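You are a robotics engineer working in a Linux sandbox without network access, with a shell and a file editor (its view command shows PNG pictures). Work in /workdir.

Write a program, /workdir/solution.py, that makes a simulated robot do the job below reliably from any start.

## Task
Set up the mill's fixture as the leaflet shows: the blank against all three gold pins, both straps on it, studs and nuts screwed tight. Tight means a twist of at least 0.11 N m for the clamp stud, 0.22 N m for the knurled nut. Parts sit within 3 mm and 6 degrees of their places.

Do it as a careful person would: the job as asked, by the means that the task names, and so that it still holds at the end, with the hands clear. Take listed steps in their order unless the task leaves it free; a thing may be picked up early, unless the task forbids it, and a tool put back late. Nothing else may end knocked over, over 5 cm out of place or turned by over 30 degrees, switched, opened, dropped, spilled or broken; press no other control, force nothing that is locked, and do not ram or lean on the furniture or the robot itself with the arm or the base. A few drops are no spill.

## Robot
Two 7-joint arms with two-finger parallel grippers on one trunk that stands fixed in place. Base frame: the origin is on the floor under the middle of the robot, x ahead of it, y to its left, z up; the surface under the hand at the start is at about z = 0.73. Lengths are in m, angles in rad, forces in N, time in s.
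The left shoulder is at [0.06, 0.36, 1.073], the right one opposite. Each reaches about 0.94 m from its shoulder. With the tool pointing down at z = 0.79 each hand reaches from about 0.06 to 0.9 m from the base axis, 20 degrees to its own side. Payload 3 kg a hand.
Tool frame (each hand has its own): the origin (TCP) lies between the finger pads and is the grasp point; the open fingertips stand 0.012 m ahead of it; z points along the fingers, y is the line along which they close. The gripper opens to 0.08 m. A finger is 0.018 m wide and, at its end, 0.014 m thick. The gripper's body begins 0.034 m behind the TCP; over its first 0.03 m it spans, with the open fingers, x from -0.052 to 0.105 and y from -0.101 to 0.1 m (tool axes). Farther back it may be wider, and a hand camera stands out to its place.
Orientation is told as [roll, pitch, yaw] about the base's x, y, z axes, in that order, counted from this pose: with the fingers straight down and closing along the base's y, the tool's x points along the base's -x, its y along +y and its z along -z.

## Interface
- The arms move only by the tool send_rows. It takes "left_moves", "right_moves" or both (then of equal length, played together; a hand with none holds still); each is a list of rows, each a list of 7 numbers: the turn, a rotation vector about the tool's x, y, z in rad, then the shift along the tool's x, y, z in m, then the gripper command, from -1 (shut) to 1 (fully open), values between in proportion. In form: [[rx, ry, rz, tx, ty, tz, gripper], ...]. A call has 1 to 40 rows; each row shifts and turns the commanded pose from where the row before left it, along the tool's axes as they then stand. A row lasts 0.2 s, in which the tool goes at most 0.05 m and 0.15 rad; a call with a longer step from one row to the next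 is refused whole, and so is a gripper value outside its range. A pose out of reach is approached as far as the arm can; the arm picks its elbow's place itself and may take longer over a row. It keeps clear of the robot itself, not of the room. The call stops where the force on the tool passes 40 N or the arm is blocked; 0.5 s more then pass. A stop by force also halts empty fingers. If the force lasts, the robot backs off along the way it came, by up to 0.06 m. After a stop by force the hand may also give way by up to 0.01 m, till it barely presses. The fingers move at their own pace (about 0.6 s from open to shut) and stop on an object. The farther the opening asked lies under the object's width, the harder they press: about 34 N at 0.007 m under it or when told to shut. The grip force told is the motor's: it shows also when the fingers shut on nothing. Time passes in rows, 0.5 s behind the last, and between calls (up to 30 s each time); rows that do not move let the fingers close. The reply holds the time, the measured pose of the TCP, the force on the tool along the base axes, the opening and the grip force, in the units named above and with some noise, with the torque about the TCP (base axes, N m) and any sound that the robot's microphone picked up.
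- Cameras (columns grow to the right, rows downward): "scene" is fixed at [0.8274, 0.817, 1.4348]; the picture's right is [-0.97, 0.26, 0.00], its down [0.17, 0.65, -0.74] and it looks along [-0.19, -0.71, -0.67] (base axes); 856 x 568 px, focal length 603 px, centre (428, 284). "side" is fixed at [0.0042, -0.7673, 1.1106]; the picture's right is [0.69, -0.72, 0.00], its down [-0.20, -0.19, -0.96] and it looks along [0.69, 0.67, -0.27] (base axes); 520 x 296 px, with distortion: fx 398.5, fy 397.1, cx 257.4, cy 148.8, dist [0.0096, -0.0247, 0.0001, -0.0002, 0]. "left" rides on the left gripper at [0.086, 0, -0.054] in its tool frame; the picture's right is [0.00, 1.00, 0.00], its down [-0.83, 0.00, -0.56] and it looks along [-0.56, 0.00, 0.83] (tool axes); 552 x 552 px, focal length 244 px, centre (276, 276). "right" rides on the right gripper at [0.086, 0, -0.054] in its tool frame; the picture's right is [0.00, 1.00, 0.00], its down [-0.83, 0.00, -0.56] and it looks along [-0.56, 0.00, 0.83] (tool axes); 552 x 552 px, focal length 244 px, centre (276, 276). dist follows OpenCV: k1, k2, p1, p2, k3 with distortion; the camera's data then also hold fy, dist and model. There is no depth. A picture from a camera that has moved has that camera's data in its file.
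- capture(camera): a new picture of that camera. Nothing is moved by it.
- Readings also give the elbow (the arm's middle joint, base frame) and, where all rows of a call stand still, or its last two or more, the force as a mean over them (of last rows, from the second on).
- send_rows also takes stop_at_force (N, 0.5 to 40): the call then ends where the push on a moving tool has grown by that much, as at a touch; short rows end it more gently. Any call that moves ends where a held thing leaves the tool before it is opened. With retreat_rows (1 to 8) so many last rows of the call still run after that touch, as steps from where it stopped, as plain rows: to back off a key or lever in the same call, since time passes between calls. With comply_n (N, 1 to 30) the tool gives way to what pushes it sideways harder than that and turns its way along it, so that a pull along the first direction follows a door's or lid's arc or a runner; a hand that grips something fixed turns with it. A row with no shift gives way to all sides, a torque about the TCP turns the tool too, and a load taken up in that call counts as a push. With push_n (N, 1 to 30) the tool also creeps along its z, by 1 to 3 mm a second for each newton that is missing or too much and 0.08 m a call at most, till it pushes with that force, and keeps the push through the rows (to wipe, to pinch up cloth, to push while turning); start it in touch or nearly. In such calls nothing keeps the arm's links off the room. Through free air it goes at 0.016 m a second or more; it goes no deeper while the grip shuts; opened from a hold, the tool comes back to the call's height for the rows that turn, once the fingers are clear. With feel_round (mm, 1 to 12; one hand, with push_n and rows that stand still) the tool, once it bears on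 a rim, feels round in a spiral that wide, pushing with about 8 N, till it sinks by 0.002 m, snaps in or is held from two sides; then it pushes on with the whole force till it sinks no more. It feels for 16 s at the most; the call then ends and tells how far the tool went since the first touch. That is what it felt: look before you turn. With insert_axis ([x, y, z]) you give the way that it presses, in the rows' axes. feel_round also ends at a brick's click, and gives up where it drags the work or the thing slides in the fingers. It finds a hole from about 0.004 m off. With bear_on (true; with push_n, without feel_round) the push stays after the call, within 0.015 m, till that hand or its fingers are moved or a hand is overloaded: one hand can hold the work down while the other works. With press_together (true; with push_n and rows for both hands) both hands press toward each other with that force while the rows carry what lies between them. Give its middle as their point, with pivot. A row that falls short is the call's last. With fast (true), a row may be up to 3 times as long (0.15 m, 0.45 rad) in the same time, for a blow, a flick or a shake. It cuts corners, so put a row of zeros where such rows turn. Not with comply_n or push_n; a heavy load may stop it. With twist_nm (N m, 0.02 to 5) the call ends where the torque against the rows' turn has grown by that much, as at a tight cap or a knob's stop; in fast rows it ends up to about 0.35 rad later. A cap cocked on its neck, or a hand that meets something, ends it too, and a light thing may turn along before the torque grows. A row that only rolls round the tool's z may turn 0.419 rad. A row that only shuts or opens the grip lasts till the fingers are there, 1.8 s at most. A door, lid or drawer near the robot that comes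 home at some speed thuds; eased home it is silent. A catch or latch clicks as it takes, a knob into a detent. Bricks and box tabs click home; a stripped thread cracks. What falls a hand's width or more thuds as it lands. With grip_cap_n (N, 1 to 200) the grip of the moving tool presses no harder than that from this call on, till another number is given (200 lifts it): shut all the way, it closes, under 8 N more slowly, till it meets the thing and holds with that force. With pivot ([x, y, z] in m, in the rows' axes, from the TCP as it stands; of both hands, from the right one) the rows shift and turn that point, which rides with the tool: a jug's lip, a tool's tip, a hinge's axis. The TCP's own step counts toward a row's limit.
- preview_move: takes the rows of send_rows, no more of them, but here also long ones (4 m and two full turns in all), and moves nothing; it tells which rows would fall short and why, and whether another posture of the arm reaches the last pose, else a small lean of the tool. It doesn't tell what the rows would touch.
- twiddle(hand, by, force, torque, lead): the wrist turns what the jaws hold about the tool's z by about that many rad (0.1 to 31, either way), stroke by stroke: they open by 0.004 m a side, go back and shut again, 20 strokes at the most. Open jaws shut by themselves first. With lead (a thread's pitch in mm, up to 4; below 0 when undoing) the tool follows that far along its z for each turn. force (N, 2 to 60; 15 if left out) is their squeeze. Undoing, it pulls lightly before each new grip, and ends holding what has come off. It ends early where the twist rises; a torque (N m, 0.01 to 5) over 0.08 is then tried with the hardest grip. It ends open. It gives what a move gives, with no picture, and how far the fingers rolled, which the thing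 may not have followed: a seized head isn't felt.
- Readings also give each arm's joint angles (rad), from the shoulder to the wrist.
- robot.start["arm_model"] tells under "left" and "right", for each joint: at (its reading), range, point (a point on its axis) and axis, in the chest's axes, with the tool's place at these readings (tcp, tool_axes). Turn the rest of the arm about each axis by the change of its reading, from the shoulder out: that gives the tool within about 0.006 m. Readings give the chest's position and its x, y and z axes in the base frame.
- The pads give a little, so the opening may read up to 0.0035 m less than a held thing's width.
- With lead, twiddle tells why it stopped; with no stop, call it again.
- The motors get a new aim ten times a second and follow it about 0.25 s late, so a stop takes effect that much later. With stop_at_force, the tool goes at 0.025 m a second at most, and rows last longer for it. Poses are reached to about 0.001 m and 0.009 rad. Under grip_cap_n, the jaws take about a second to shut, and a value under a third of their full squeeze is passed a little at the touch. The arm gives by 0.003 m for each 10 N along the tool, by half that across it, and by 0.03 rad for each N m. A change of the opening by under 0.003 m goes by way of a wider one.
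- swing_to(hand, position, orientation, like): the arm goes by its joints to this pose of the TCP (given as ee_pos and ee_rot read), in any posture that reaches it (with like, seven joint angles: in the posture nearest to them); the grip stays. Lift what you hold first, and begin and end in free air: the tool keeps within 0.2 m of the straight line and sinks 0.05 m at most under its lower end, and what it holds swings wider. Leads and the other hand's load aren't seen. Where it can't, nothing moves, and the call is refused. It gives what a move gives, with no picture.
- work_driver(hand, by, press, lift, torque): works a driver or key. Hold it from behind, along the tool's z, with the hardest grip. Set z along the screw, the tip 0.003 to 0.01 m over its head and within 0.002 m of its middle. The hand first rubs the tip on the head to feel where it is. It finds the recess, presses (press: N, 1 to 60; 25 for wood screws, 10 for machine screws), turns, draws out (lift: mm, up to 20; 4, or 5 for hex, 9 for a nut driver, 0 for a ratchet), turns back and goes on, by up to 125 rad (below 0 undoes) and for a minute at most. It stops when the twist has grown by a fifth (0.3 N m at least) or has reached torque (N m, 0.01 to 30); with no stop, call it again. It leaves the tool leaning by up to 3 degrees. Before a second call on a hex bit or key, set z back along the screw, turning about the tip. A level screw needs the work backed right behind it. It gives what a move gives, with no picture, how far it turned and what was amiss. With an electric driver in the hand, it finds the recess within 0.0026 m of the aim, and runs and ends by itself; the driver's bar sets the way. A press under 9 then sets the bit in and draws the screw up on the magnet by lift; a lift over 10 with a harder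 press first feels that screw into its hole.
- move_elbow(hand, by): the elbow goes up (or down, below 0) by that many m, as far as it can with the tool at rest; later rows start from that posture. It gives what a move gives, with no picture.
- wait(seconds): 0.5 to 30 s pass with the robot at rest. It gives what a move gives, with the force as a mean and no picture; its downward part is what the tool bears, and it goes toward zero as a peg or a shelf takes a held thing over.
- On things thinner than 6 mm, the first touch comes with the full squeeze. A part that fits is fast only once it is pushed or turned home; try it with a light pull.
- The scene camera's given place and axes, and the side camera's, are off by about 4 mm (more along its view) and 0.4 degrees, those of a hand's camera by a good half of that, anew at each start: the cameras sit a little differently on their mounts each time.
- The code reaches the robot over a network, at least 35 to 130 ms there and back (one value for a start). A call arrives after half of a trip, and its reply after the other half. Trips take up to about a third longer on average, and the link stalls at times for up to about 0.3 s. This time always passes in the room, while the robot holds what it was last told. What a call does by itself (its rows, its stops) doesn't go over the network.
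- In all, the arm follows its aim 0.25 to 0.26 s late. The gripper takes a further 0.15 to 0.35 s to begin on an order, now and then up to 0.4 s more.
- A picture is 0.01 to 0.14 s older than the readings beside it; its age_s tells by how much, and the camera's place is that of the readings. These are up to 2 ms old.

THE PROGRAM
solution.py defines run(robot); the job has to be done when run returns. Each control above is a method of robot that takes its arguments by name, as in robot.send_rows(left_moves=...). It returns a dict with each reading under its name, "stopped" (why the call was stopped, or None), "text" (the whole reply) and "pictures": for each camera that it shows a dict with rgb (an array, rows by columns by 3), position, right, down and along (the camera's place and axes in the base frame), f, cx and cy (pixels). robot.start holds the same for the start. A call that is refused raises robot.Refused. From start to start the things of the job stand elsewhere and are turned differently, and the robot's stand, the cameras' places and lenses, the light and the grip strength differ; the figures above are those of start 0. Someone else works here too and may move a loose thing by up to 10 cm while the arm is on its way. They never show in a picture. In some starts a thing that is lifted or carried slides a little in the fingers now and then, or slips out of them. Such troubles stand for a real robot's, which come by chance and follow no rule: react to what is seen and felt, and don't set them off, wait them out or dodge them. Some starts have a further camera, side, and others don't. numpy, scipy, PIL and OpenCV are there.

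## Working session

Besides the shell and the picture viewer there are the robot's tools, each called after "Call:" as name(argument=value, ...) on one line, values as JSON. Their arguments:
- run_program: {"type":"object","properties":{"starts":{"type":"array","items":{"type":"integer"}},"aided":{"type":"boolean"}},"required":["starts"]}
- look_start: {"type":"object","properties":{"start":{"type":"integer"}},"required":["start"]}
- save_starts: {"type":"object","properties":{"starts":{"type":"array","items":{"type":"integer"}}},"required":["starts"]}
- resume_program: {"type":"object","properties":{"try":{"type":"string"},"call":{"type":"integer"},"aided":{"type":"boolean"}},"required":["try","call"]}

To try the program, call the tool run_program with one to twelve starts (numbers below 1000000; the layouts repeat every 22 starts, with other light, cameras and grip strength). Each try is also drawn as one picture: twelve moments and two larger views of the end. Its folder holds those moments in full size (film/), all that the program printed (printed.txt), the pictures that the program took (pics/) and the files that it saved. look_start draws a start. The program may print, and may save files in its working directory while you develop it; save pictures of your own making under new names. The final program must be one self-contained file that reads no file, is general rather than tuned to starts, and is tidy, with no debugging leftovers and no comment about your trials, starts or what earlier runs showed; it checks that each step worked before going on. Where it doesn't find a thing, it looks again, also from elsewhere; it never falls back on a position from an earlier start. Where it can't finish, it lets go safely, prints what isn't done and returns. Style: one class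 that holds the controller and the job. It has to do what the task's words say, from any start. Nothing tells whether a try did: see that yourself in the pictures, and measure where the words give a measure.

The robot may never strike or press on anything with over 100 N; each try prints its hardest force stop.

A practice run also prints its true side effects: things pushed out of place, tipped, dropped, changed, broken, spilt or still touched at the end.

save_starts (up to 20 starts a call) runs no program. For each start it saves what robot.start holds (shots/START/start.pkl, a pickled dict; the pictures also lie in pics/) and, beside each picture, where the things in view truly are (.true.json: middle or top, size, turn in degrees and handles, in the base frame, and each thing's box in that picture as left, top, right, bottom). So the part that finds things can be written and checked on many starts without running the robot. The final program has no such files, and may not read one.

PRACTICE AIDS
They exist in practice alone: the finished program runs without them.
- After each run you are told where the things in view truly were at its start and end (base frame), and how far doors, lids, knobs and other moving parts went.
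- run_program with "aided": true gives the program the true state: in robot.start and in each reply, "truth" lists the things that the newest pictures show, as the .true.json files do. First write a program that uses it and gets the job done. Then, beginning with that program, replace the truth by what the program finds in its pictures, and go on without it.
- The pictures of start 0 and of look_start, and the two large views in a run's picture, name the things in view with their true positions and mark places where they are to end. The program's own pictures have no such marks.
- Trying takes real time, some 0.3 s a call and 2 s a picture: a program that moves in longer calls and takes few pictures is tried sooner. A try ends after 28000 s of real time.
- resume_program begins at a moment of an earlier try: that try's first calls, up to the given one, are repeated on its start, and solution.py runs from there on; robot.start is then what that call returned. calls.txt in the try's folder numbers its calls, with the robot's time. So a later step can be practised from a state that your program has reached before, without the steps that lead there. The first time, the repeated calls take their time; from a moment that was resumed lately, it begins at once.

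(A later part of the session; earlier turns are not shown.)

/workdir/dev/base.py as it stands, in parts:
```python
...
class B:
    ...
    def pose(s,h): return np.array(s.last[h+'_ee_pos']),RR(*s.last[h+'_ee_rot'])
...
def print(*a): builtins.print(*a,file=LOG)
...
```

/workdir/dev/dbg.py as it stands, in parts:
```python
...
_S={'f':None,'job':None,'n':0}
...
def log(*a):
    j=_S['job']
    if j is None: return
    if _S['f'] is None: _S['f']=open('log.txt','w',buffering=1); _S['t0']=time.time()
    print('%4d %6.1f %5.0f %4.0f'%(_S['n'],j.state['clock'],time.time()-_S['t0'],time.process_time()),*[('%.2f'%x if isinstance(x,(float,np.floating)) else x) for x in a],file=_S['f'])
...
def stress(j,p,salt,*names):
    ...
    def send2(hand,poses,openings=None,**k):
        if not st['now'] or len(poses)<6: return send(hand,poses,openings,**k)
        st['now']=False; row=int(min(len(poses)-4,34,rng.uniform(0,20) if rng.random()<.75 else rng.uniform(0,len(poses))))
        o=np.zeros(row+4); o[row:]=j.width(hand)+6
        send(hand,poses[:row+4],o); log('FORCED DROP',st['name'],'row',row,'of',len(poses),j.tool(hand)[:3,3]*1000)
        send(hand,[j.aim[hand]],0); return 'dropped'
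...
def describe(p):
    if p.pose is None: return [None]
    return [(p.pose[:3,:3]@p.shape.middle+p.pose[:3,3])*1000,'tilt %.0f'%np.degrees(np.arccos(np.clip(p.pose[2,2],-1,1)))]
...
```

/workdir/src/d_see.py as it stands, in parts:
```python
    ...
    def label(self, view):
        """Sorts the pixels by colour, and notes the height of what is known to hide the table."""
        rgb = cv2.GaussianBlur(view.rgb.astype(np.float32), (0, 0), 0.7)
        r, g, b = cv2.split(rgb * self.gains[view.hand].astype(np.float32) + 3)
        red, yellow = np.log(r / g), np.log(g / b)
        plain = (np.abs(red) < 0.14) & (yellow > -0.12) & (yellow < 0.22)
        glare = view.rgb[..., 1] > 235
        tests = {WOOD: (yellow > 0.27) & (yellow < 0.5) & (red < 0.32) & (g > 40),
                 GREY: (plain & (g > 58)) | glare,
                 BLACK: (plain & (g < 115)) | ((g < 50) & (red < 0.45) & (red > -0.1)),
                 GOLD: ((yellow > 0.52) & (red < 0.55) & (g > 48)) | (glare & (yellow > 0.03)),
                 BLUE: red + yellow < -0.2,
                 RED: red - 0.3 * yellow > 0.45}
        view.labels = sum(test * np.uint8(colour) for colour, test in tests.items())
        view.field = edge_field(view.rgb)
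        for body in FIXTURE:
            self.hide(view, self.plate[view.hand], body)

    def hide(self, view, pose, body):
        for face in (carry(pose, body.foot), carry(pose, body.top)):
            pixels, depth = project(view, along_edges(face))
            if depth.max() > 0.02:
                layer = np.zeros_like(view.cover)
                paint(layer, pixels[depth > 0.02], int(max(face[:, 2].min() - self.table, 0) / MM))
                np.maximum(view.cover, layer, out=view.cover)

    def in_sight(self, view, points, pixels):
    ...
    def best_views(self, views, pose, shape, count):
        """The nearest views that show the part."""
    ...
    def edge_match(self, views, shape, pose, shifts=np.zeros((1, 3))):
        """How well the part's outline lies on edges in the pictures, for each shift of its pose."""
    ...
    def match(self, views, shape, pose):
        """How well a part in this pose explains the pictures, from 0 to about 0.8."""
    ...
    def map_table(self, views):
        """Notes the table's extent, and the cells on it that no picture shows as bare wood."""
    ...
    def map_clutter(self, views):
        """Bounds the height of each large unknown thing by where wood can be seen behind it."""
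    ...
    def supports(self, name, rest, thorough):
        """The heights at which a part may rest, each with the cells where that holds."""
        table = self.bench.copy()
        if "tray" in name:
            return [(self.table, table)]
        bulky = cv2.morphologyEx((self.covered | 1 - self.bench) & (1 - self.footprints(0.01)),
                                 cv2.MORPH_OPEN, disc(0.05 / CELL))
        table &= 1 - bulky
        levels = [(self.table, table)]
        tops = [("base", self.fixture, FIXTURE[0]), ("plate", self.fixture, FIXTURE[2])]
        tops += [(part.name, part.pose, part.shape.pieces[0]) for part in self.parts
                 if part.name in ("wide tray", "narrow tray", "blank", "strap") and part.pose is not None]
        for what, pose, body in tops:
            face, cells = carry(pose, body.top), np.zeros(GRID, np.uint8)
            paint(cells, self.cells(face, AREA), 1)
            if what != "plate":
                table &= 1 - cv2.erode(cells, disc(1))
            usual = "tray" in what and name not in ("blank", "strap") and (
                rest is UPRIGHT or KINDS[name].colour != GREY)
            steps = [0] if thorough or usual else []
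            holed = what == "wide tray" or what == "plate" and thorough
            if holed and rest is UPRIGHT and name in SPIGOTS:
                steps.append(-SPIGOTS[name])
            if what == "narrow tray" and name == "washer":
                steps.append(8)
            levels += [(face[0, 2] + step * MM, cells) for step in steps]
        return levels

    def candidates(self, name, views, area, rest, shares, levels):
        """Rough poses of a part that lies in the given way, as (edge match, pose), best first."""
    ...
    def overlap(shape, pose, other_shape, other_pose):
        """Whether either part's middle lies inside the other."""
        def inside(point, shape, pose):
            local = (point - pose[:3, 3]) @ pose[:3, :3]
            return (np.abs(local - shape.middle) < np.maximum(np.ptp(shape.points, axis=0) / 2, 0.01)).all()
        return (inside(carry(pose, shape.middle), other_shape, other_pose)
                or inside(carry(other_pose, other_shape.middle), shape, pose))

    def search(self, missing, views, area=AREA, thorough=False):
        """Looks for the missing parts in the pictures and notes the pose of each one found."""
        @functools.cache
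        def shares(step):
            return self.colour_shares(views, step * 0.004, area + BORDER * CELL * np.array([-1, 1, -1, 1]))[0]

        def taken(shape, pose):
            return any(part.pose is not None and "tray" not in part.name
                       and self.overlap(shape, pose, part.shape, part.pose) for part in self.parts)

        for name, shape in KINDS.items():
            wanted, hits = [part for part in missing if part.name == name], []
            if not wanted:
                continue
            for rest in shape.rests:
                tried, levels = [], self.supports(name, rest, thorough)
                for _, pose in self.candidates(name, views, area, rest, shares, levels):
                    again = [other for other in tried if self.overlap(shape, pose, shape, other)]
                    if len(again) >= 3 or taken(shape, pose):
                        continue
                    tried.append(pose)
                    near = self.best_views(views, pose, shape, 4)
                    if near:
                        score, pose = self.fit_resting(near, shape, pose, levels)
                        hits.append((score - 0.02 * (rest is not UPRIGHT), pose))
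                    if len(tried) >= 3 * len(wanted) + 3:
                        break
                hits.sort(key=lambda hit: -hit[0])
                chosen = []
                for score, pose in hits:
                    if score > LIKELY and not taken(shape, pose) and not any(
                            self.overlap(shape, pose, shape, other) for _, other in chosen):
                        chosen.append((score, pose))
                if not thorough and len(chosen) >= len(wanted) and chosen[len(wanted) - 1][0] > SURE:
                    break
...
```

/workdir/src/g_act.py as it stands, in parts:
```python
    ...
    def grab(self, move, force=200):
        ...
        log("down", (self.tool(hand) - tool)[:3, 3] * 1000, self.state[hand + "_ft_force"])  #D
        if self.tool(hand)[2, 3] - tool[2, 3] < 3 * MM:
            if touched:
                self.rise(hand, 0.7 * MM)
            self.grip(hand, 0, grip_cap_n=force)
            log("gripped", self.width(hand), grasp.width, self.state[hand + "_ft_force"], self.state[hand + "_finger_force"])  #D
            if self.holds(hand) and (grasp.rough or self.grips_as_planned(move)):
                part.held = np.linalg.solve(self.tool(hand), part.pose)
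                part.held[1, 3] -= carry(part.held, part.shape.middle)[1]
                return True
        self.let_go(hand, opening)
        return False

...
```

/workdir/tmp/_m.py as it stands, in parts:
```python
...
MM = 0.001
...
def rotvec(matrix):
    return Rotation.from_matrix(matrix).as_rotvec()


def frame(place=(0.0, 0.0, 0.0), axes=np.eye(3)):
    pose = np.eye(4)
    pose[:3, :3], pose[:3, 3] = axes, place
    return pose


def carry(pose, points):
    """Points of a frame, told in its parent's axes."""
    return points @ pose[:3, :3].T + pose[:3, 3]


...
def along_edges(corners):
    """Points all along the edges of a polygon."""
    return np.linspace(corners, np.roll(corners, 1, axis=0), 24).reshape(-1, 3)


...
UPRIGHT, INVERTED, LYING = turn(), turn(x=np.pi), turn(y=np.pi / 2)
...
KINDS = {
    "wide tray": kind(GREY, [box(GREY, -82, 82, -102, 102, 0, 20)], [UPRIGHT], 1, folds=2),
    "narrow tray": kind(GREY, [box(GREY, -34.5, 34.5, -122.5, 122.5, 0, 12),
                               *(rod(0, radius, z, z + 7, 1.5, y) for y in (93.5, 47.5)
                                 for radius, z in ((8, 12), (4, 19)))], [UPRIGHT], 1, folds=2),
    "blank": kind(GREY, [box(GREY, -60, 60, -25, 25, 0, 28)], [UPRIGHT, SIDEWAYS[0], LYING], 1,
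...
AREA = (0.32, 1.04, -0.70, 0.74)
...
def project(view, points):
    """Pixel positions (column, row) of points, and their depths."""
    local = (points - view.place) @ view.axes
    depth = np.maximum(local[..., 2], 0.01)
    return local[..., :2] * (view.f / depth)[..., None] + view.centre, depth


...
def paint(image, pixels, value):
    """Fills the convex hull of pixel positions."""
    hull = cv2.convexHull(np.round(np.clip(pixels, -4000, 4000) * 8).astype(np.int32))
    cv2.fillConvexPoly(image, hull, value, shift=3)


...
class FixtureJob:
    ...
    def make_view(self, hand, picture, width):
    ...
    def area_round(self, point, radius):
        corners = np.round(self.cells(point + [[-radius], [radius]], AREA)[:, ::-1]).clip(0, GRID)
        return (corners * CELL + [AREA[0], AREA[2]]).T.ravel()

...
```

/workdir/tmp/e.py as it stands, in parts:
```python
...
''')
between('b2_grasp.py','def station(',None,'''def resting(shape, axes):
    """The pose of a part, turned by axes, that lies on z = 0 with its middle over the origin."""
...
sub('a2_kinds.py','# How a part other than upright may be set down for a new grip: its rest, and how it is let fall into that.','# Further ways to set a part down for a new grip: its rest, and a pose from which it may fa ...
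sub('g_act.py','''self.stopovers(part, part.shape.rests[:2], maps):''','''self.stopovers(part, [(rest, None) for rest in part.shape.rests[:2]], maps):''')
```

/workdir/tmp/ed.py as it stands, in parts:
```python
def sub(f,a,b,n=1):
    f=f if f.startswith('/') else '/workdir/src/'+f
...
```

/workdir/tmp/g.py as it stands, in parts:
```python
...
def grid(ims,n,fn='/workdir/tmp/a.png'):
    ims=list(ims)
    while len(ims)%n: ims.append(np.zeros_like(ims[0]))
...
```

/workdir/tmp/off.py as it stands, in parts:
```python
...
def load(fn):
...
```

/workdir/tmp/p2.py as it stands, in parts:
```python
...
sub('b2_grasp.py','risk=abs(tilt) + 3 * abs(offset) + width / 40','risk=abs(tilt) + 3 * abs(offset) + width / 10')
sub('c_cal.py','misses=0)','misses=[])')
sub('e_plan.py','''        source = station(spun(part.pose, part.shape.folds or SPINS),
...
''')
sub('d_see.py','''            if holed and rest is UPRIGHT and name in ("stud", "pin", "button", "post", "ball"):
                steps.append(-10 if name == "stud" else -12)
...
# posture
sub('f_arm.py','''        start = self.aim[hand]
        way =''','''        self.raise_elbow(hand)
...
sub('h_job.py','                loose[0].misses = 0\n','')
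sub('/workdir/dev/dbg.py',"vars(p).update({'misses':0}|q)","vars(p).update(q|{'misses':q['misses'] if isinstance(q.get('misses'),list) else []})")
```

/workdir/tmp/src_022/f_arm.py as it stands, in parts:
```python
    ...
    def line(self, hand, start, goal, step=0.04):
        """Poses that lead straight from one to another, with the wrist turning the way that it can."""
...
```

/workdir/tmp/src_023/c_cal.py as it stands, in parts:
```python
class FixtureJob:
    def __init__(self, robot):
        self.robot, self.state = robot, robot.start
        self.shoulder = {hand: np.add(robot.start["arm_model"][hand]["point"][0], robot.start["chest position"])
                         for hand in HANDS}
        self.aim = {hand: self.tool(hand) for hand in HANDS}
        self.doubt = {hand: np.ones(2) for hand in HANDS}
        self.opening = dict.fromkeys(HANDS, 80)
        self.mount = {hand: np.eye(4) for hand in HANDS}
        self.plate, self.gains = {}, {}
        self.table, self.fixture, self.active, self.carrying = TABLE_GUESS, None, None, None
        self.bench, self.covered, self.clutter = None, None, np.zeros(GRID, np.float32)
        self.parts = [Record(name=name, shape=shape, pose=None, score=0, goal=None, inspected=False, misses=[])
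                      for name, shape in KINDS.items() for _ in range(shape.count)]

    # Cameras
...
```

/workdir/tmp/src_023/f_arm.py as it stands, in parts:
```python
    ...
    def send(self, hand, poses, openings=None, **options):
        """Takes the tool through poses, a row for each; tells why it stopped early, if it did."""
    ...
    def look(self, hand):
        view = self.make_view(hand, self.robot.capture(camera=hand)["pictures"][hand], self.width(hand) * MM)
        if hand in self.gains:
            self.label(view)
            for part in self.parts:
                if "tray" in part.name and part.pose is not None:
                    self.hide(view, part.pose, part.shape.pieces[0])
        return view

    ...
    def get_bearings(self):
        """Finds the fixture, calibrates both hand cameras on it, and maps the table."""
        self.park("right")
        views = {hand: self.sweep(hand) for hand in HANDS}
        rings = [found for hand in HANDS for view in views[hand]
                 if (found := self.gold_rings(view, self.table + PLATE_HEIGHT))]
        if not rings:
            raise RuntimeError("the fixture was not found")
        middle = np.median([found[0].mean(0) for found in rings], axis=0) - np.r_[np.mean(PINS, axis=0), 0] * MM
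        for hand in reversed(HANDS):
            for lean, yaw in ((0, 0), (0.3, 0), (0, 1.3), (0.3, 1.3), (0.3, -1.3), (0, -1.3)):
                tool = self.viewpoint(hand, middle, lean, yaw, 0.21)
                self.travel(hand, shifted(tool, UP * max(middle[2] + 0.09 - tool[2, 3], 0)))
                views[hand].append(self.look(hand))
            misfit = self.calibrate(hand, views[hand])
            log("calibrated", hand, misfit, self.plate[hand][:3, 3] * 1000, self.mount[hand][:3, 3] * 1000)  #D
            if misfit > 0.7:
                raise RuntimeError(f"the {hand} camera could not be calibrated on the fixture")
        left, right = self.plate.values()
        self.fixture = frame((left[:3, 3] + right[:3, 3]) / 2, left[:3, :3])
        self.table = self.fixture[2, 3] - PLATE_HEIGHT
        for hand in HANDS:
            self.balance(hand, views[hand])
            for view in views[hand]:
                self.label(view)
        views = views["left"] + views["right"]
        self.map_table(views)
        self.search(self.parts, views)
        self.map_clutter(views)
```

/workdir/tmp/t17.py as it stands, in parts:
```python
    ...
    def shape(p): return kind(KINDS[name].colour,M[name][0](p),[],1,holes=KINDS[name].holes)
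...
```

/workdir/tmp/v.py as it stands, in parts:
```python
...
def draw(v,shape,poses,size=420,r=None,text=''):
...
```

```bash
cd /workdir; for s in 44 45 46 47 48 49 50 51 52 54 55; do echo "== $s"; W=150 tmp/L 024_start$s | grep -E "FORCED|inspect|DRAG|TROUBLE" | tac | awk '{print} /FORCED/{exit}' | tac | head -12; done
```

```text
== 44
60 116.2 FORCED DROP stud row 3 of 31 [729.2 344.9 914.2]
69 134.3 inspect stud [728.71 344.59 760.4 ] 0.04 -> 0.33 [697.94 376.2 760.39] tilt 90 strays []
75 148.6 inspect stud [728.71 344.59 760.4 ] 0.16 -> 0.43 [695.56 384.38 760.39] tilt 90 strays []
81 165.3 inspect stud [695.56 384.38 760.39] 0.04 -> 0.37 [695.73 384.54 760.4 ] tilt 90 strays []
114 237.6 inspect stud [1001.45 -171.7 772.4 ] 0.04 -> 0.36 [ 971.43 -137.86 740.39] tilt 90 strays []
145 306.3 inspect stud [651.43 22.81 761.4 ] 0.04 -> 0.33 [628.05 54.55 761.35] tilt 90 strays []
145 306.3 TROUBLE a stud cannot be found
== 45
217 479.8 FORCED DROP button row 14 of 32 [613.5 5.6 908.3]
226 499.6 inspect button [613.69 5.77 760.37] 0.04 -> 0 None strays []
232 513.2 inspect button [613.69 5.77 760.37] 0.16 -> 0.54 [697.79 -22.57 765.68] tilt 169 strays []
238 527.6 inspect button [697.79 -22.57 765.68] 0.04 -> 0 None strays []
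272 592.5 inspect button [651.66 12.71 739.17] 0.04 -> 0 None strays []
304 654.0 inspect button [ 542.32 -222.52 743.37] 0.04 -> 0.48 [ 542.59 -227.02 743.37] tilt 0 strays []
321 692.5 DRAG button None
321 692.5 TROUBLE no grip takes a button to its place
== 46
252 558.3 FORCED DROP button row 8 of 24 [720.6 198.4 872.1]
261 574.9 inspect button [721.16 198.54 760.42] 0.04 -> 0.31 [710.77 228.55 739.21] tilt 90 strays []
267 588.6 inspect button [721.16 198.54 760.42] 0.16 -> 0.49 [716.19 238.77 739.21] tilt 90 strays []
273 603.3 inspect button [716.19 238.77 739.21] 0.04 -> 0.36 [716.6 237.91 739.21] tilt 90 strays []
305 667.0 inspect button [716.42 237.92 739.21] 0.04 -> 0.37 [716.44 237.88 739.21] tilt 90 strays []
336 722.2 inspect button [590.19 -18.82 739.22] 0.04 -> 0 None strays []
336 722.2 TROUBLE a button cannot be found
== 47
333 738.5 FORCED DROP post row 16 of 25 [673.8 164.2 903.2]
350 775.8 inspect post [665.08 156.28 899.75] 0.04 -> 0 None strays []
356 789.6 inspect post [665.08 156.28 899.75] 0.16 -> 0.59 [581.17 148.27 740.31] tilt 90 strays []
362 804.4 inspect post [581.17 148.27 740.31] 0.04 -> 0.71 [581.21 148.17 740.31] tilt 90 strays []
376 840.7 DRAG post None
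376 840.7 TROUBLE no grip takes a post to its place
== 48
483 1051.8 FORCED DROP block row 30 of 37 [606.8 -91.8 851.9]
498 1082.8 inspect block [607.23 -91.58 837.87] 0.04 -> 0 None strays []
504 1096.5 inspect block [607.23 -91.58 837.87] 0.16 -> 0 None strays []
537 1155.1 inspect block [ 663.07 -365.7 753.03] 0.04 -> 0 None strays []
570 1216.8 inspect block [ 665.1 -366.78 751.37] 0.04 -> 0 None strays []
570 1216.8 TROUBLE a block cannot be found
== 49
140 295.3 FORCED DROP stud row 11 of 29 [623. 149.3 951.8]
149 311.4 inspect stud [623.65 149.43 760.6 ] 0.04 -> 0 None strays []
155 325.4 inspect stud [623.65 149.43 760.6 ] 0.16 -> 0.48 [669.49 208.56 740.6 ] tilt 90 strays []
161 343.4 inspect stud [669.49 208.56 740.6 ] 0.04 -> 0.53 [669.04 208.46 740.55] tilt 90 strays []
177 376.1 inspect stud [594.59 119.03 760.6 ] 0.04 -> 0 None strays []
183 390.1 inspect stud [594.59 119.03 760.6 ] 0.16 -> 0.42 [698.95 93.3 761.6 ] tilt 90 strays []
189 408.5 inspect stud [698.95 93.3 761.6 ] 0.04 -> 0.34 [696.33 83.97 761.6 ] tilt 90 strays []
222 485.4 inspect stud [546.82 12.91 761.6 ] 0.04 -> 0.34 [529.71 30.66 761.6 ] tilt 90 strays []
253 557.4 inspect stud [545.14 84. 761.6 ] 0.04 -> 0.32 [528.88 67.06 761.6 ] tilt 90 strays []
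253 557.4 TROUBLE a stud cannot be found
== 50
878 1956.2 FORCED DROP washer row 1 of 16 [ 766.6 -164.3 853.4]
887 1972.0 inspect washer [ 766.68 -163.9 760.49] 0.04 -> 0 None strays []
893 1985.8 inspect washer [ 766.68 -163.9 760.49] 0.16 -> 0.29 [796.85 -54.98 752.61] tilt 27 strays []
899 2000.3 inspect washer [796.85 -54.98 752.61] 0.04 -> 0.39 [798.92 -52.43 757.08] tilt 15 strays []
932 2057.1 inspect washer [629.29 -52.32 753.99] 0.04 -> 0 None strays []
964 2117.6 inspect washer [629.42 113.26 753.99] 0.04 -> 0.28 [629.1 113.85 753.99] tilt 0 strays []
964 2117.6 TROUBLE a washer cannot be found
== 51
383 808.4 FORCED DROP block row 13 of 20 [613.7 57.3 843.9]
398 844.0 inspect block [614.03 57.77 830.83] 0.04 -> 0 None strays []
404 857.5 inspect block [614.03 57.77 830.83] 0.16 -> 0 None strays []
457 949.1 TROUBLE a block cannot be found
== 52
164 356.5 FORCED DROP button row 12 of 25 [701.7 179.1 913.3]
173 374.5 inspect button [702.13 178.62 760.53] 0.04 -> 0 None strays []
179 387.8 inspect button [702.13 178.62 760.53] 0.16 -> 0.64 [675.74 230.35 739.29] tilt 82 strays []
185 402.2 inspect button [675.74 230.35 739.29] 0.04 -> 0.64 [675.8 229.51 739.28] tilt 90 strays []
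216 468.1 DRAG button None
216 468.1 TROUBLE no grip takes a button to its place
== 54
149 319.4 FORCED DROP stud row 6 of 29 [675. 345.3 852. ]
158 336.2 inspect stud [676.18 345.83 761.06] 0.04 -> 0.41 [677.44 352.59 761.06] tilt 90 strays []
164 350.8 inspect stud [676.18 345.83 761.06] 0.16 -> 0.46 [677.13 352.75 761.06] tilt 90 strays []
170 368.9 inspect stud [677.13 352.75 761.06] 0.04 -> 0.40 [677.58 352.57 760.99] tilt 90 strays []
202 446.7 inspect stud [747.81 98.15 766.44] 0.04 -> 0.28 [748.38 118.14 762.06] tilt 90 strays []
234 521.0 inspect stud [749.67 187.7 762.06] 0.04 -> 0.32 [750.06 183.91 762.06] tilt 90 strays []
234 521.0 TROUBLE a stud cannot be found
== 55
59 122.8 FORCED DROP stud row 12 of 26 [620.9 174.1 853.9]
68 138.7 inspect stud [621.26 173.59 760.97] 0.04 -> 0.38 [594.34 190.73 760.97] tilt 90 strays []
74 152.8 inspect stud [621.26 173.59 760.97] 0.16 -> 0.43 [530.69 43.8 761.97] tilt 90 strays []
80 170.7 inspect stud [530.69 43.8 761.97] 0.04 -> 0.31 [527.34 18.73 761.94] tilt 90 strays []
111 249.9 inspect stud [545.86 -52.63 761.97] 0.04 -> 0 None strays []
142 325.1 inspect stud [529.86 -68.28 761.97] 0.04 -> 0.33 [527.3 -35.1 761.97] tilt 90 strays []
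142 325.1 TROUBLE a stud cannot be found
```

```bash
cd /workdir; ls runs/024_start45/pics | grep png | tr '\n' ' ' | cut -c1-900; echo; grep -n capture runs/024_start45/calls.txt | sed -n '1,3p;24,30p' | cut -c1-120; cat runs/024_start45/printed.txt | tail -30 | cut -c1-200; cat tmp/g.py
```

```text
000_left.png 000_right.png 000_scene.png 000_side.png 004_left.png 006_left.png 009_left.png 011_left.png 014_left.png 016_left.png 020_right.png 023_right.png 025_right.png 028_right.png 030_right.png 033_right.png 035_right.png 037_right.png 040_right.png 043_right.png 046_right.png 048_right.png 052_left.png 055_left.png 058_left.png 060_left.png 063_left.png 065_left.png 068_left.png 081_left.png 083_left.png 086_left.png 088_left.png 091_left.png 093_left.png 097_right.png 105_right.png 116_left.png 123_left.png 174_left.png 177_right.png 184_right.png 233_right.png 236_left.png 243_left.png 249_left.png 251_left.png 262_left.png 264_left.png 266_left.png 268_left.png 271_left.png 273_left.png 275_left.png 277_left.png 279_left.png 281_left.png 284_left.png 286_left.png 288_left.png 290_left.png 292_left.png 296_right.png 298_right.png 300_right.png 303_right.png 305_right.png 308_r

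3:3 5.5 s capture
5:5 8.6 s capture
7:7 11.5 s capture
51:51 88.6 s capture
53:53 110.2 s capture
63:63 129.8 s capture
65:65 133.8 s capture
67:67 137.7 s capture
69:69 143.5 s capture
71:71 147.5 s capture
Not finished: no grip takes a button to its place. Still loose: blank, strap, strap, block, nut, nut, post, post, pin, pin, pin, button, ball, washer, washer.
import numpy as np, json, pickle
def ray(c,u,v):
    d=np.array(c['along'])+np.array(c['right'])*(u-c['cx'])/c['f']+np.array(c['down'])*(v-c['cy'])/c['f']
    return np.array(c['position']),d/np.linalg.norm(d)
def onz(c,u,v,z):
    p,d=ray(c,u,v); return p+d*(z-p[2])/d[2]
def proj(c,P):
    q=np.asarray(P)-np.array(c['position']); z=q@np.array(c['along'])
    return np.stack([c['cx']+c['f']*(q@np.array(c['right']))/z,c['cy']+c['f']*(q@np.array(c['down']))/z],-1)
def tri(rs):
    A=np.zeros((3,3));b=np.zeros(3)
    for p,d in rs:
        M=np.eye(3)-np.outer(d,d);A+=M;b+=M@p
    return np.linalg.solve(A,b)
import cv2,glob
def L(run,n):
    d=glob.glob(f'/workdir/runs/{run}*')[0]
    r=pickle.load(open(f'{d}/cap_{n}.pkl','rb')); c=list(r['pictures'].values())[0]; c['last']=r['last']; return c
def crop(c,P,r=70,k=3,flip=True):
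    u,v=proj(c,P) if len(P)==3 else P
    im=cv2.getRectSubPix(np.ascontiguousarray(c['rgb']),(2*r,2*r),(float(u),float(v)))[:,:,::-1]
    if flip: im=im[::-1,::-1]
    return cv2.resize(im,None,fx=k,fy=k,interpolation=cv2.INTER_CUBIC)
def grid(ims,n,fn='/workdir/tmp/a.png'):
    ims=list(ims)
    while len(ims)%n: ims.append(np.zeros_like(ims[0]))
    cv2.imwrite(fn,np.vstack([np.hstack(ims[i:i+n]) for i in range(0,len(ims),n)]))
def ortho(c,C,z,hx,hy,res,yaw=0):
    a=np.arange(hx,-hx-1e-9,-res); b=np.arange(hy,-hy-1e-9,-res)
    A,Bb=np.meshgrid(a,b,indexing='ij')
    P=np.stack([C[0]+A*np.cos(yaw)-Bb*np.sin(yaw),C[1]+A*np.sin(yaw)+Bb*np.cos(yaw),np.full_like(A,z)],-1)
    uv=proj(c,P).astype(np.float32)
    return cv2.remap(np.ascontiguousarray(c['rgb']),uv[...,0]-.5,uv[...,1]-.5,cv2.INTER_CUBIC)[:,:,::-1]
from scipy.spatial.transform import Rotation as Rot
CAL9={'left':[-0.0013,-0.0029,-0.0055,0.0003,-0.0009,0.0046],'right':[0.0007,-0.0004,0.0059,-0.0029,-0.0019,0.0051]}
def fix(c,y):
    c=dict(c); Rc=np.c_[c['right'],c['down'],c['along']]
    c['position']=c['position']+Rc@y[:3]; Rc=Rc@Rot.from_rotvec(y[3:6]).as_matrix()
    c['right'],c['down'],c['along']=Rc.T; return c
def overlay(c,P,lines,r=50,k=8):
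    im=crop(c,P,r,k,False).copy(); u0=proj(c,P)
    for l in lines:
        q=(proj(c,np.array(l))-.5-(u0-(r-.5))+.5)*k-.5
        cv2.polylines(im,[np.round(q*16).astype(np.int32)],False,(0,255,0),1,cv2.LINE_AA,4)
    return im[::-1,::-1]
def rev(P,prof,ax=(0,0,1)):
    t=np.linspace(0,2*np.pi,40); ax=np.array(ax,float); e1=np.cross(ax,[.3,.9,.1]); e1/=np.linalg.norm(e1); e2=np.cross(ax,e1)
    return [np.array(P)+ax*z/1000+r/1000*(np.outer(np.cos(t),e1)+np.outer(np.sin(t),e2)) for r,z in prof]
```

```bash
cd /workdir; cp -r src tmp/src_024; cat > /tmp/e1.py <<'EOF'
import sys; sys.path.insert(0,'/workdir/tmp')
from ed import *
sub('/workdir/dev/dbg.py',"""        send(hand,poses[:row+4],o); log(""","""        send(hand,[*poses[:row+2],poses[row+1],poses[row+1]],o); log(""")
sub('d_see.py',"""            self.hide(view, self.plate[view.hand], body)

    def hide(self, view, pose, body):
        for face in (carry(pose, body.foot), carry(pose, body.top)):
            pixels, depth = project(view, along_edges(face))
            if depth.max() > 0.02:
                layer = np.zeros_like(view.cover)
                paint(layer, pixels[depth > 0.02], int(max(face[:, 2].min() - self.table, 0) / MM))
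                np.maximum(view.cover, layer, out=view.cover)
""","""            self.hide(view, self.plate[view.hand], (body.foot, body.top))

    def hide(self, view, pose, hulls):
        for hull in hulls:
            points = along_edges(carry(pose, hull))
            pixels, depth = project(view, points)
            if depth.max() > 0.02:
                layer = np.zeros_like(view.cover)
                paint(layer, pixels[depth > 0.02], int(max(points[:, 2].max() - self.table, 0) / MM))
                np.maximum(view.cover, layer, out=view.cover)

    def hide_parts(self, views, parts):
        for view, part in itertools.product(views, parts):
            if part.pose is not None:
                bodies = part.shape.pieces
                self.hide(view, part.pose, [body.points for body in bodies] if part.shape.faces
                          else (bodies[0].foot, bodies[0].top))
""")
sub('d_see.py',"""                if "tray" in name:
                    for view in views:
                        self.hide(view, pose, shape.pieces[0])
""","""                if "tray" in name:
                    self.hide_parts(views, [part])
""")
sub('f_arm.py',"""            for part in self.parts:
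                if "tray" in part.name and part.pose is not None:
                    self.hide(view, part.pose, part.shape.pieces[0])
""","""            self.hide_parts([view], [part for part in self.parts if "tray" in part.name])
""")
EOF
python /tmp/e1.py
cat > tmp/rp.py <<'EOF'
"""replay of a run's pictures"""
from off import *
import v as V, g, json, re, os
np.set_printoptions(precision=2,suppress=True,linewidth=200)
class Run:
    def __init__(s,run):
        s.run=run; s.R=f'/workdir/runs/{run}/'
        calls=[int(l.split()[0]) for l in open(s.R+'calls.txt') if 'capture' in l]
        pics=[f for f in sorted(glob.glob(s.R+'pics/*.png'),key=lambda f:int(os.path.basename(f).split('_')[0])) if not os.path.basename(f).startswith('000')]
        assert len(calls)==len(pics),(len(calls),len(pics))
        s.pics=list(zip(calls,pics)); s.cps=sorted(glob.glob(s.R+'*_cp.z')); s.log=open(s.R+'log.txt').read().splitlines(); s.old=None
    def job(s,call):
        j=load([f for f in s.cps if int(os.path.basename(f)[:4])<call][-1])
        if s.old is None:
            j0=load(s.cps[0]); s.old=[s.view(j0,f) for _,f in s.pics[:24]]; s.origins=[(p.name,p.pose) for p in j0.parts if p.pose is not None]
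        j.first_views=s.old; j.origins=s.origins
        return j
    def view(s,j,f,width=.08):
        c=json.load(open(f[:-4]+'.json')); c['rgb']=cv2.imread(f)[:,:,::-1]; h='left' if 'left' in os.path.basename(f) else 'right'
        v=j.make_view(h,c,width); j.label(v); j.hide_parts([v],[p for p in j.parts if 'tray' in p.name]); return v
    def views(s,j,call,n=3): return [s.view(j,f) for c,f in [x for x in s.pics if x[0]<=call][-n:]]
    def events(s):
        """(call,name,point,radius,score,src,sweep)"""
        src=None; last=None
        for l in s.log:
            w=l.split()
            if w[4]=='MOVE': src=(w[5],np.array(re.search(r'from \[([^\]]*)\]',l).group(1).split(),float)*MM,int(w[0]))
            if w[4]=='inspect':
                m=re.search(r'inspect (\w+) \[([^\]]*)\] ([\d.]+) -> ([\d.]+)',l)
                yield Record(call=int(w[0]),name=m.group(1),point=np.array(m.group(2).split(),float)*MM,radius=.035 if float(m.group(3))<.1 else .16,score=float(m.group(4)),src=src,line=l)
    def part(s,j,e):
        loose=[p for p in j.loose() if p.name==e.name] or [p for p in j.parts if p.name==e.name]
        at=e.src[1] if e.src and e.src[0]==e.name and e.src[2]>=_S['n'] else e.point
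        return min(loose,key=lambda p:np.linalg.norm(p.pose[:3,3]-at) if p.pose is not None else 0)
from dbg import _S
EOF
cat > tmp/t50.py <<'EOF'
from rp import *
for run in sys.argv[1:]:
    r=Run(run)
    for e in r.events():
        j=r.job(e.call-5); p=r.part(j,e); views=r.views(j,e.call); p.pose=None; p.score=0
        j.hide_parts(views,j.parts); t=time.time()
        j.search([p],views,j.area_round(e.point,e.radius),thorough=True)
        old=None
        if p.pose is not None:
            near=j.best_views(r.old,p.pose,p.shape,4); old=j.match(near,p.shape,p.pose) if near else 0
            org=any(n==p.name and j.overlap(p.shape,p.pose,p.shape,q) for n,q in r.origins)
        print(run[-7:],e.call,e.name,e.radius,'was %.2f'%e.score,re.sub(r'\.\d+','',e.line.split('->')[1].split('strays')[0])[3:],'| now %.2f'%p.score,*([np.round(describe(p)[0]).astype(int),describe(p)[1],'old %.2f'%old,'ORG'*org] if old is not None else []),'%.0fs'%(time.time()-t),flush=True)
EOF
cd tmp; export OMP_NUM_THREADS=1 OPENBLAS_NUM_THREADS=1; time python t50.py 024_start44 024_start45 024_start46 024_start49 024_start54 024_start55 | sed -E 's/  +/ /g'
```

```text
start44 69 stud 0.035 was 0.33 [697 376 760] tilt 90 | now 0.35 [694 376 760] tilt 90 old -0.04 1s
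start44 75 stud 0.16 was 0.43 [695 384 760] tilt 90 | now 0.44 [696 384 760] tilt 90 old 0.04 3s
start44 81 stud 0.035 was 0.37 [695 384 760 ] tilt 90 | now 0.37 [696 385 760] tilt 90 old 0.04 1s
start44 114 stud 0.035 was 0.36 [ 971 -137 740] tilt 90 | now 0.36 [ 971 -138 740] tilt 90 old 0.32 1s
start44 145 stud 0.035 was 0.33 [628 54 761] tilt 90 | now 0.33 [628 55 761] tilt 90 old 0.29 1s
start45 73 stud 0.035 was 0.65 [649 -36 800] tilt 90 | now 0.65 [649 -37 800] tilt 90 old -0.01 1s
start45 226 button 0.035 was 0.00 None | now 0.00 0s
start45 232 button 0.16 was 0.54 [697 -22 765] tilt 169 | now 0.54 [698 -23 766] tilt 169 old 0.02 0s
start45 238 button 0.035 was 0.00 None | now 0.00 0s
start45 272 button 0.035 was 0.00 None | now 0.00 0s
start45 304 button 0.035 was 0.48 [ 542 -227 743] tilt 0 | now 0.48 [ 543 -227 743] tilt 0 old 0.35 0s
start46 121 stud 0.035 was 0.00 None | now 0.00 1s
start46 127 stud 0.16 was 0.56 [673 193 832] tilt 0 | now 0.57 [673 194 832] tilt 0 old 0.01 4s
start46 133 stud 0.035 was 0.52 [673 193 832] tilt 0 | now 0.56 [673 194 832] tilt 0 old 0.01 1s
start46 197 button 0.035 was 0.82 [579 225 743] tilt 0 | now 0.82 [580 226 743] tilt 0 old 0.74 ORG 0s
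start46 226 button 0.035 was 0.83 [641 162 803] tilt 0 | now 0.83 [641 163 803] tilt 0 old 0.00 0s
start46 261 button 0.035 was 0.31 [710 228 739] tilt 90 | now 0.31 [711 229 739] tilt 90 old -0.02 0s
start46 267 button 0.16 was 0.49 [716 238 739] tilt 90 | now 0.61 [716 239 739] tilt 90 old -0.00 0s
start46 273 button 0.035 was 0.36 [716 237 739] tilt 90 | now 0.62 [717 238 739] tilt 90 old -0.00 0s
start46 305 button 0.035 was 0.37 [716 237 739] tilt 90 | now 0.64 [717 238 739] tilt 90 old -0.00 0s
start46 336 button 0.035 was 0.00 None | now 0.00 0s
start49 149 stud 0.035 was 0.00 None | now 0.00 1s
start49 155 stud 0.16 was 0.48 [669 208 740 ] tilt 90 | now 0.48 [669 209 741] tilt 90 old -0.00 4s
start49 161 stud 0.035 was 0.53 [669 208 740] tilt 90 | now 0.53 [669 208 741] tilt 90 old -0.00 1s
start49 177 stud 0.035 was 0.00 None | now 0.00 1s
start49 183 stud 0.16 was 0.42 [698 93 761 ] tilt 90 | now 0.42 [699 93 762] tilt 90 old 0.32 4s
start49 189 stud 0.035 was 0.34 [696 83 761 ] tilt 90 | now 0.37 [698 84 762] tilt 90 old 0.13 0s
start49 222 stud 0.035 was 0.34 [529 30 761 ] tilt 90 | now 0.34 [530 31 762] tilt 90 old 0.31 1s
start49 253 stud 0.035 was 0.32 [528 67 761 ] tilt 90 | now 0.32 [529 67 762] tilt 90 old 0.29 1s
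start54 69 stud 0.035 was 0.58 [681 453 783] tilt 0 | now 0.58 [682 453 783] tilt 0 old 0.56 ORG 1s
start54 90 stud 0.035 was 0.68 [611 204 823] tilt 0 | now 0.68 [612 204 823] tilt 0 old 0.00 1s
start54 158 stud 0.035 was 0.41 [677 352 761] tilt 90 | now 0.41 [677 353 761] tilt 90 old -0.02 1s
start54 164 stud 0.16 was 0.46 [677 352 761] tilt 90 | now 0.46 [677 353 761] tilt 90 old -0.02 5s
start54 170 stud 0.035 was 0.40 [677 352 760] tilt 90 | now 0.40 [678 353 761] tilt 90 old -0.02 1s
start54 202 stud 0.035 was 0.28 [748 118 762] tilt 90 | now 0.28 [748 118 762] tilt 90 old 0.07 0s
start54 234 stud 0.035 was 0.32 [750 183 762] tilt 90 | now 0.33 [750 184 762] tilt 90 old 0.27 0s
start55 68 stud 0.035 was 0.38 [594 190 760] tilt 90 | now 0.38 [594 191 761] tilt 90 old -0.04 1s
start55 74 stud 0.16 was 0.43 [530 43 761] tilt 90 | now 0.43 [531 44 762] tilt 90 old 0.23 4s
start55 80 stud 0.035 was 0.31 [527 18 761] tilt 90 | now 0.31 [527 19 762] tilt 90 old 0.27 1s
start55 111 stud 0.035 was 0.00 None | now 0.00 1s
start55 142 stud 0.035 was 0.33 [527 -35 761] tilt 90 | now 0.33 [527 -35 762] tilt 90 old 0.25 1s
real	0m53.176s
user	0m52.496s
sys	0m0.361s
```

```bash
cd /workdir/tmp; export OMP_NUM_THREADS=1 OPENBLAS_NUM_THREADS=1; cat > t51.py <<'EOF'
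from rp import *
ims=[]
for a in sys.argv[1:]:
    run,call,*more=a.split(':'); r=Run(run); e=[e for e in r.events() if e.call==int(call)][0]
    j=r.job(e.call-5); p=r.part(j,e); views=r.views(j,e.call); p.pose=None; p.score=0; p.lifted=True
    j.hide_parts(views,j.parts); j.search([p],views,j.area_round(e.point,e.radius),thorough=True)
    print(a,p.score,describe(p),j.fixture[:3,3]*1000,np.degrees(rotvec(j.fixture[:3,:3])[2]))
    if p.pose is None: p.pose=frame(e.point-p.shape.middle)
    for c in more: views+=r.views(j,int(c))
    for v in views: ims.append(V.draw(v,p.shape,[(p.pose,(0,255,0))],330,text='%s %.2f'%(a[-12:],j.edge_match([v],p.shape,p.pose)[0])))
g.grid(ims,3)
EOF
python t51.py 024_start45:232:238 024_start49:161; W=150 ./L 024_start49 FORCED | head -40 | tail -26
```

```text
024_start45:232:238 0.5382975002427937 [array([697.79, -22.57, 765.68]), 'tilt 169'] [ 615.36 -119.77  790.37] 0.06448769352264093
024_start49:161 0.5320661379452171 [array([669.04, 208.46, 740.55]), 'tilt 90'] [615.39  29.97 790.6 ] 0.016818425502049563
114 234.3 stroke 0.6 pos [614.7 123.4 848.3] q7 -3.33 F [-1.3, 3.9, 3.8] T [0.03, 0.03, -0.03] w 9.6 grip 15.10 None
119 246.2 stroke -0.8 pos [614. 121.7 848.1] q7 -1.61 F [1.4, 0.4, -0.3] T [-0.03, 0.0, 0.03] w 9.5 grip 16.60 STOP
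124 254.1 knurl pos [615.1 122.9 830.8] q7 1.80 F [2.3, 0.0, -0.2] T [-0.03, -0.01, 0.04] w 18.7 grip 34.10 None
125 254.1 .. twiddle {'hand': 'left', 'by': 6, 'force': 30, 'torque': 0.2, 'lead': 1.5} | fingers rolled: 0.314 strokes: 2 stopped: the twist at the w
133 281.4 placed stud 3 edges [0.65 0.58 0.47] off [ 0.12 -0.12 0.7 ] -0.00
133 281.4 MOVE stud left final risk 0.01 grasp 0.01 10 [ 0. 0. 69.] tilts [0. 0.] from [631.84 401.82 740.6 ] to [615.41 -63.03 780.6 ] shift [0. 0. 0
135 285.7 hover stud score 0.56 moved [ 0.1 -0.43 -0. ] 0.44
137 288.9 down [ 0.27 1.31 -0.8 ] [-0.3, 0.3, 1.7]
138 290.0 gripped 9.20 10 [0.5, 0.0, 0.9] 34.80
139 291.7 lifted 9.20 [-0.5, 0.7, -0.4]
140 295.3 FORCED DROP stud row 11 of 29 [623. 149.3 951.8]
141 296.5 LOST stud
149 311.4 search stud []
149 311.4 inspect stud [623.65 149.43 760.6 ] 0.04 -> 0 None strays []
155 325.4 search stud [0.48, 0.44]
155 325.4 inspect stud [623.65 149.43 760.6 ] 0.16 -> 0.48 [669.49 208.56 740.6 ] tilt 90 strays []
161 343.4 search stud [0.53]
161 343.4 inspect stud [669.49 208.56 740.6 ] 0.04 -> 0.53 [669.04 208.46 740.55] tilt 90 strays []
161 343.4 MOVE stud left relay risk 10.07 grasp 1.70 10 [-10.14 0. 80.72] tilts [21.72 15. ] from [628.65 219.95 740.55] to [473.5 -66.13 740.6 ] shif
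163 349.7 hover stud score 0.58 moved [0.13 0.24 0. ] 0.46
165 353.2 down [ 0.4 -0.41 -1.1 ] [-0.8, 0.0, 0.0]
167 355.1 gripped 8.50 10 [-0.3, 0.0, 0.8] 33.60
168 356.8 lifted 8.50 [0.2, -0.7, -0.8]
169 356.8 .. send_rows {} | stopped in row 11 (left hand): the held thing left the tool; the commanded pose is now the measured one
169 359.5 LOST stud
177 376.1 search stud []
```

View /workdir/tmp/a.png

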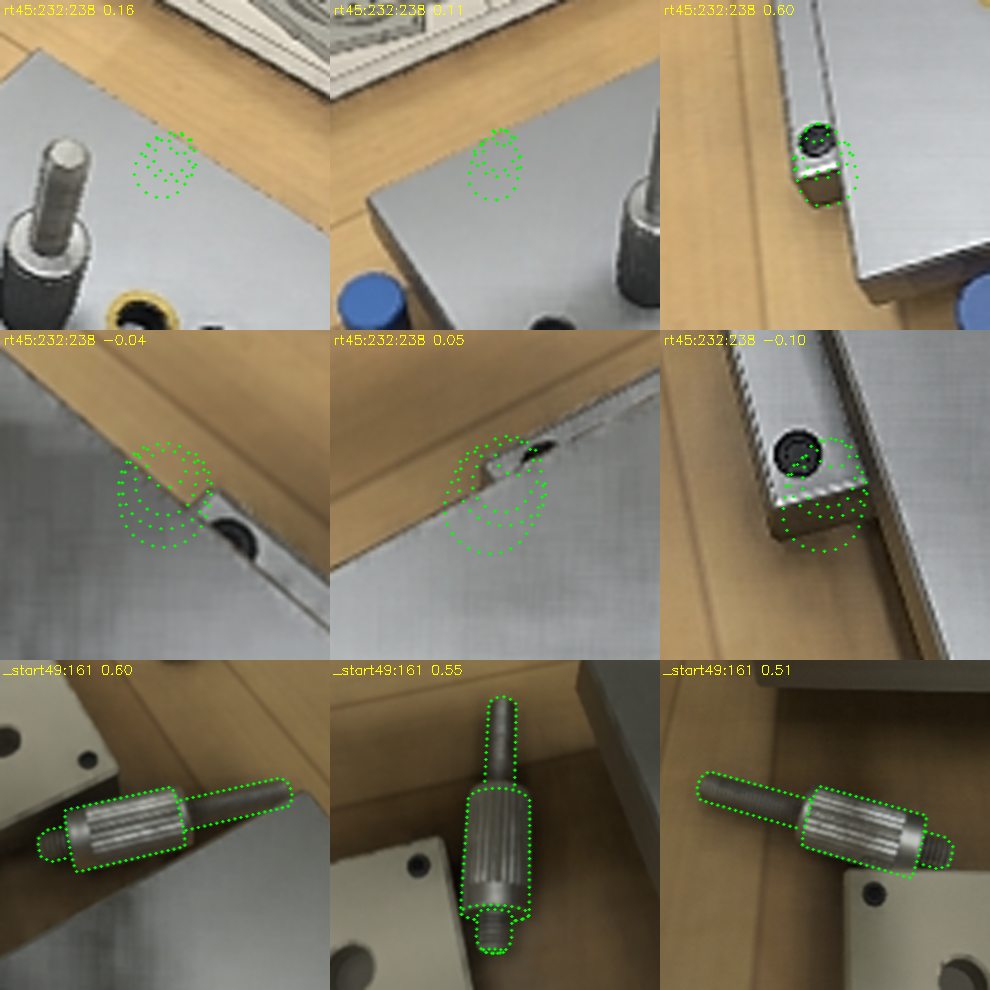

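```bash
cd /workdir; cat > /tmp/e1.py <<'EOF'
import sys; sys.path.insert(0,'/workdir/tmp')
from ed import *
sub('d_see.py',"""    def search(self, missing, views, area=AREA, thorough=False):
""","""    def novelty(self, part, pose):
        \"\"\"For a part that has been moved: what speaks for a pose, or against it, in the first pictures.\"\"\"
        shape = part.shape
        if part.origin is None or any(other.shape is shape and other.origin is not None
                                      and self.overlap(shape, pose, shape, other.origin) for other in self.parts):
            return 0.0
        near = self.best_views(self.first_views, pose, shape, 4)
        return 0.12 - max(self.match(near, shape, pose), 0) if near else 0.0

    def search(self, missing, views, area=AREA, thorough=False):
""")
sub('d_see.py',"""                for _, pose in self.candidates(name, views, area, rest, shares, levels):
                    again = [other for other in tried if self.overlap(shape, pose, shape, other)]
                    if len(again) >= 3 or taken(shape, pose):
                        continue
""","""                for rough, pose in self.candidates(name, views, area, rest, shares, levels):
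                    again = [other for other in tried if self.overlap(shape, pose, shape, other)]
                    if len(again) >= 3 or taken(shape, pose) or rough + 2 * self.novelty(wanted[0], pose) < 0.15:
                        continue
""")
sub('d_see.py',"""                        hits.append((score - 0.02 * (rest is not UPRIGHT), pose))
                    if len(tried) >= 3 * len(wanted) + 3:
""","""                        hits.append((score + self.novelty(wanted[0], pose) - 0.02 * (rest is not UPRIGHT), pose))
                    if len(tried) >= 3 * len(wanted) + (9 if thorough else 3):
""")
sub('c_cal.py' if False else 'b2_grasp.py',"""        self.parts = [Record(name=name, shape=shape, pose=None, score=0, goal=None, inspected=False, misses=[])
                      for name, shape in KINDS.items() for _ in range(shape.count)]
""","""        self.first_views = []
        self.parts = [Record(name=name, shape=shape, pose=None, origin=None, score=0, goal=None, inspected=False,
                             misses=[]) for name, shape in KINDS.items() for _ in range(shape.count)]
""")
sub('f_arm.py',"""        views = views["left"] + views["right"]
        self.map_table(views)
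        self.search(self.parts, views)
        self.map_clutter(views)
""","""        self.first_views = views["left"] + views["right"]
        self.map_table(self.first_views)
        self.search(self.parts, self.first_views)
        self.map_clutter(self.first_views)
""")
sub('g_act.py',"""                part.held[1, 3] -= carry(part.held, part.shape.middle)[1]
""","""                part.held[1, 3] -= carry(part.held, part.shape.middle)[1]
                part.origin = part.pose if part.origin is None else part.origin
""")
sub('/workdir/tmp/rp.py',"""        j.first_views=s.old; j.origins=s.origins
""","""        j.first_views=s.old
        for p,q in zip(j.parts,load(s.cps[0]).parts):
            if not hasattr(p,'origin'): p.origin=q.pose
""")
EOF
python /tmp/e1.py; cd tmp; cat > t50.py <<'EOF'
from rp import *
for run in sys.argv[1:]:
    r=Run(run); forced=False
    for e in r.events():
        j=r.job(e.call-5); p=r.part(j,e); views=r.views(j,e.call); p.pose=None; p.score=0
        if e.score>.55: continue
        j.hide_parts(views,j.parts); t=time.time()
        j.search([p],views,j.area_round(e.point,e.radius),thorough=True)
        print(run[-7:],e.call,e.name,e.radius,'was %.2f'%e.score,re.sub(r'\.\d*','',e.line.split('->')[1].split('strays')[0])[2:],'| now %.2f'%p.score,*([np.round(describe(p)[0]).astype(int),describe(p)[1]] if p.pose is not None else []),'%.0fs'%(time.time()-t),flush=True)
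EOF
export OMP_NUM_THREADS=1 OPENBLAS_NUM_THREADS=1; time python t50.py 024_start{44,45,46,47,48,49,50,51,52,54,55,97} | sed -E 's/  +/ /g' | grep -v "was 0.00 None | now 0.00"
```

```text
Traceback (most recent call last):
  File "/tmp/e1.py", line 29, in <module>
    sub('c_cal.py' if False else 'b2_grasp.py',"""        self.parts = [Record(name=name, shape=shape, pose=None, score=0, goal=None, inspected=False, misses=[])
    ~~~^^^^^^^^^^^^^^^^^^^^^^^^^^^^^^^^^^^^^^^^^^^^^^^^^^^^^^^^^^^^^^^^^^^^^^^^^^^^^^^^^^^^^^^^^^^^^^^^^^^^^^^^^^^^^^^^^^^^^^^^^^^^^^^^^^^^^^^^^^^^^^^^^^^^^^^^^^
  File "/workdir/tmp/ed.py", line 3, in sub
    t=open(f).read(); assert t.count(a)==n,(f,a[:60],t.count(a)); open(f,'w').write(t.replace(a,b))
                             ^^^^^^^^^^^^^
AssertionError: ('/workdir/src/b2_grasp.py', '        self.parts = [Record(name=name, shape=shape, pose=No', 0)
Traceback (most recent call last):
  File "/workdir/tmp/t50.py", line 8, in <module>
    j.search([p],views,j.area_round(e.point,e.radius),thorough=True)
    ~~~~~~~~^^^^^^^^^^^^^^^^^^^^^^^^^^^^^^^^^^^^^^^^^^^^^^^^^^^^^^^^
  File "/workdir/tmp/_m.py", line 909, in search
    if len(again) >= 3 or taken(shape, pose) or rough + 2 * self.novelty(wanted[0], pose) < 0.15:
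                                                            ~~~~~~~~~~~~^^^^^^^^^^^^^^^^^
  File "/workdir/tmp/_m.py", line 885, in novelty
    if part.origin is None or any(other.shape is shape and other.origin is not None
       ^^^^^^^^^^^
AttributeError: 'types.SimpleNamespace' object has no attribute 'origin'

real	0m1.696s
user	0m1.628s
sys	0m0.072s
```

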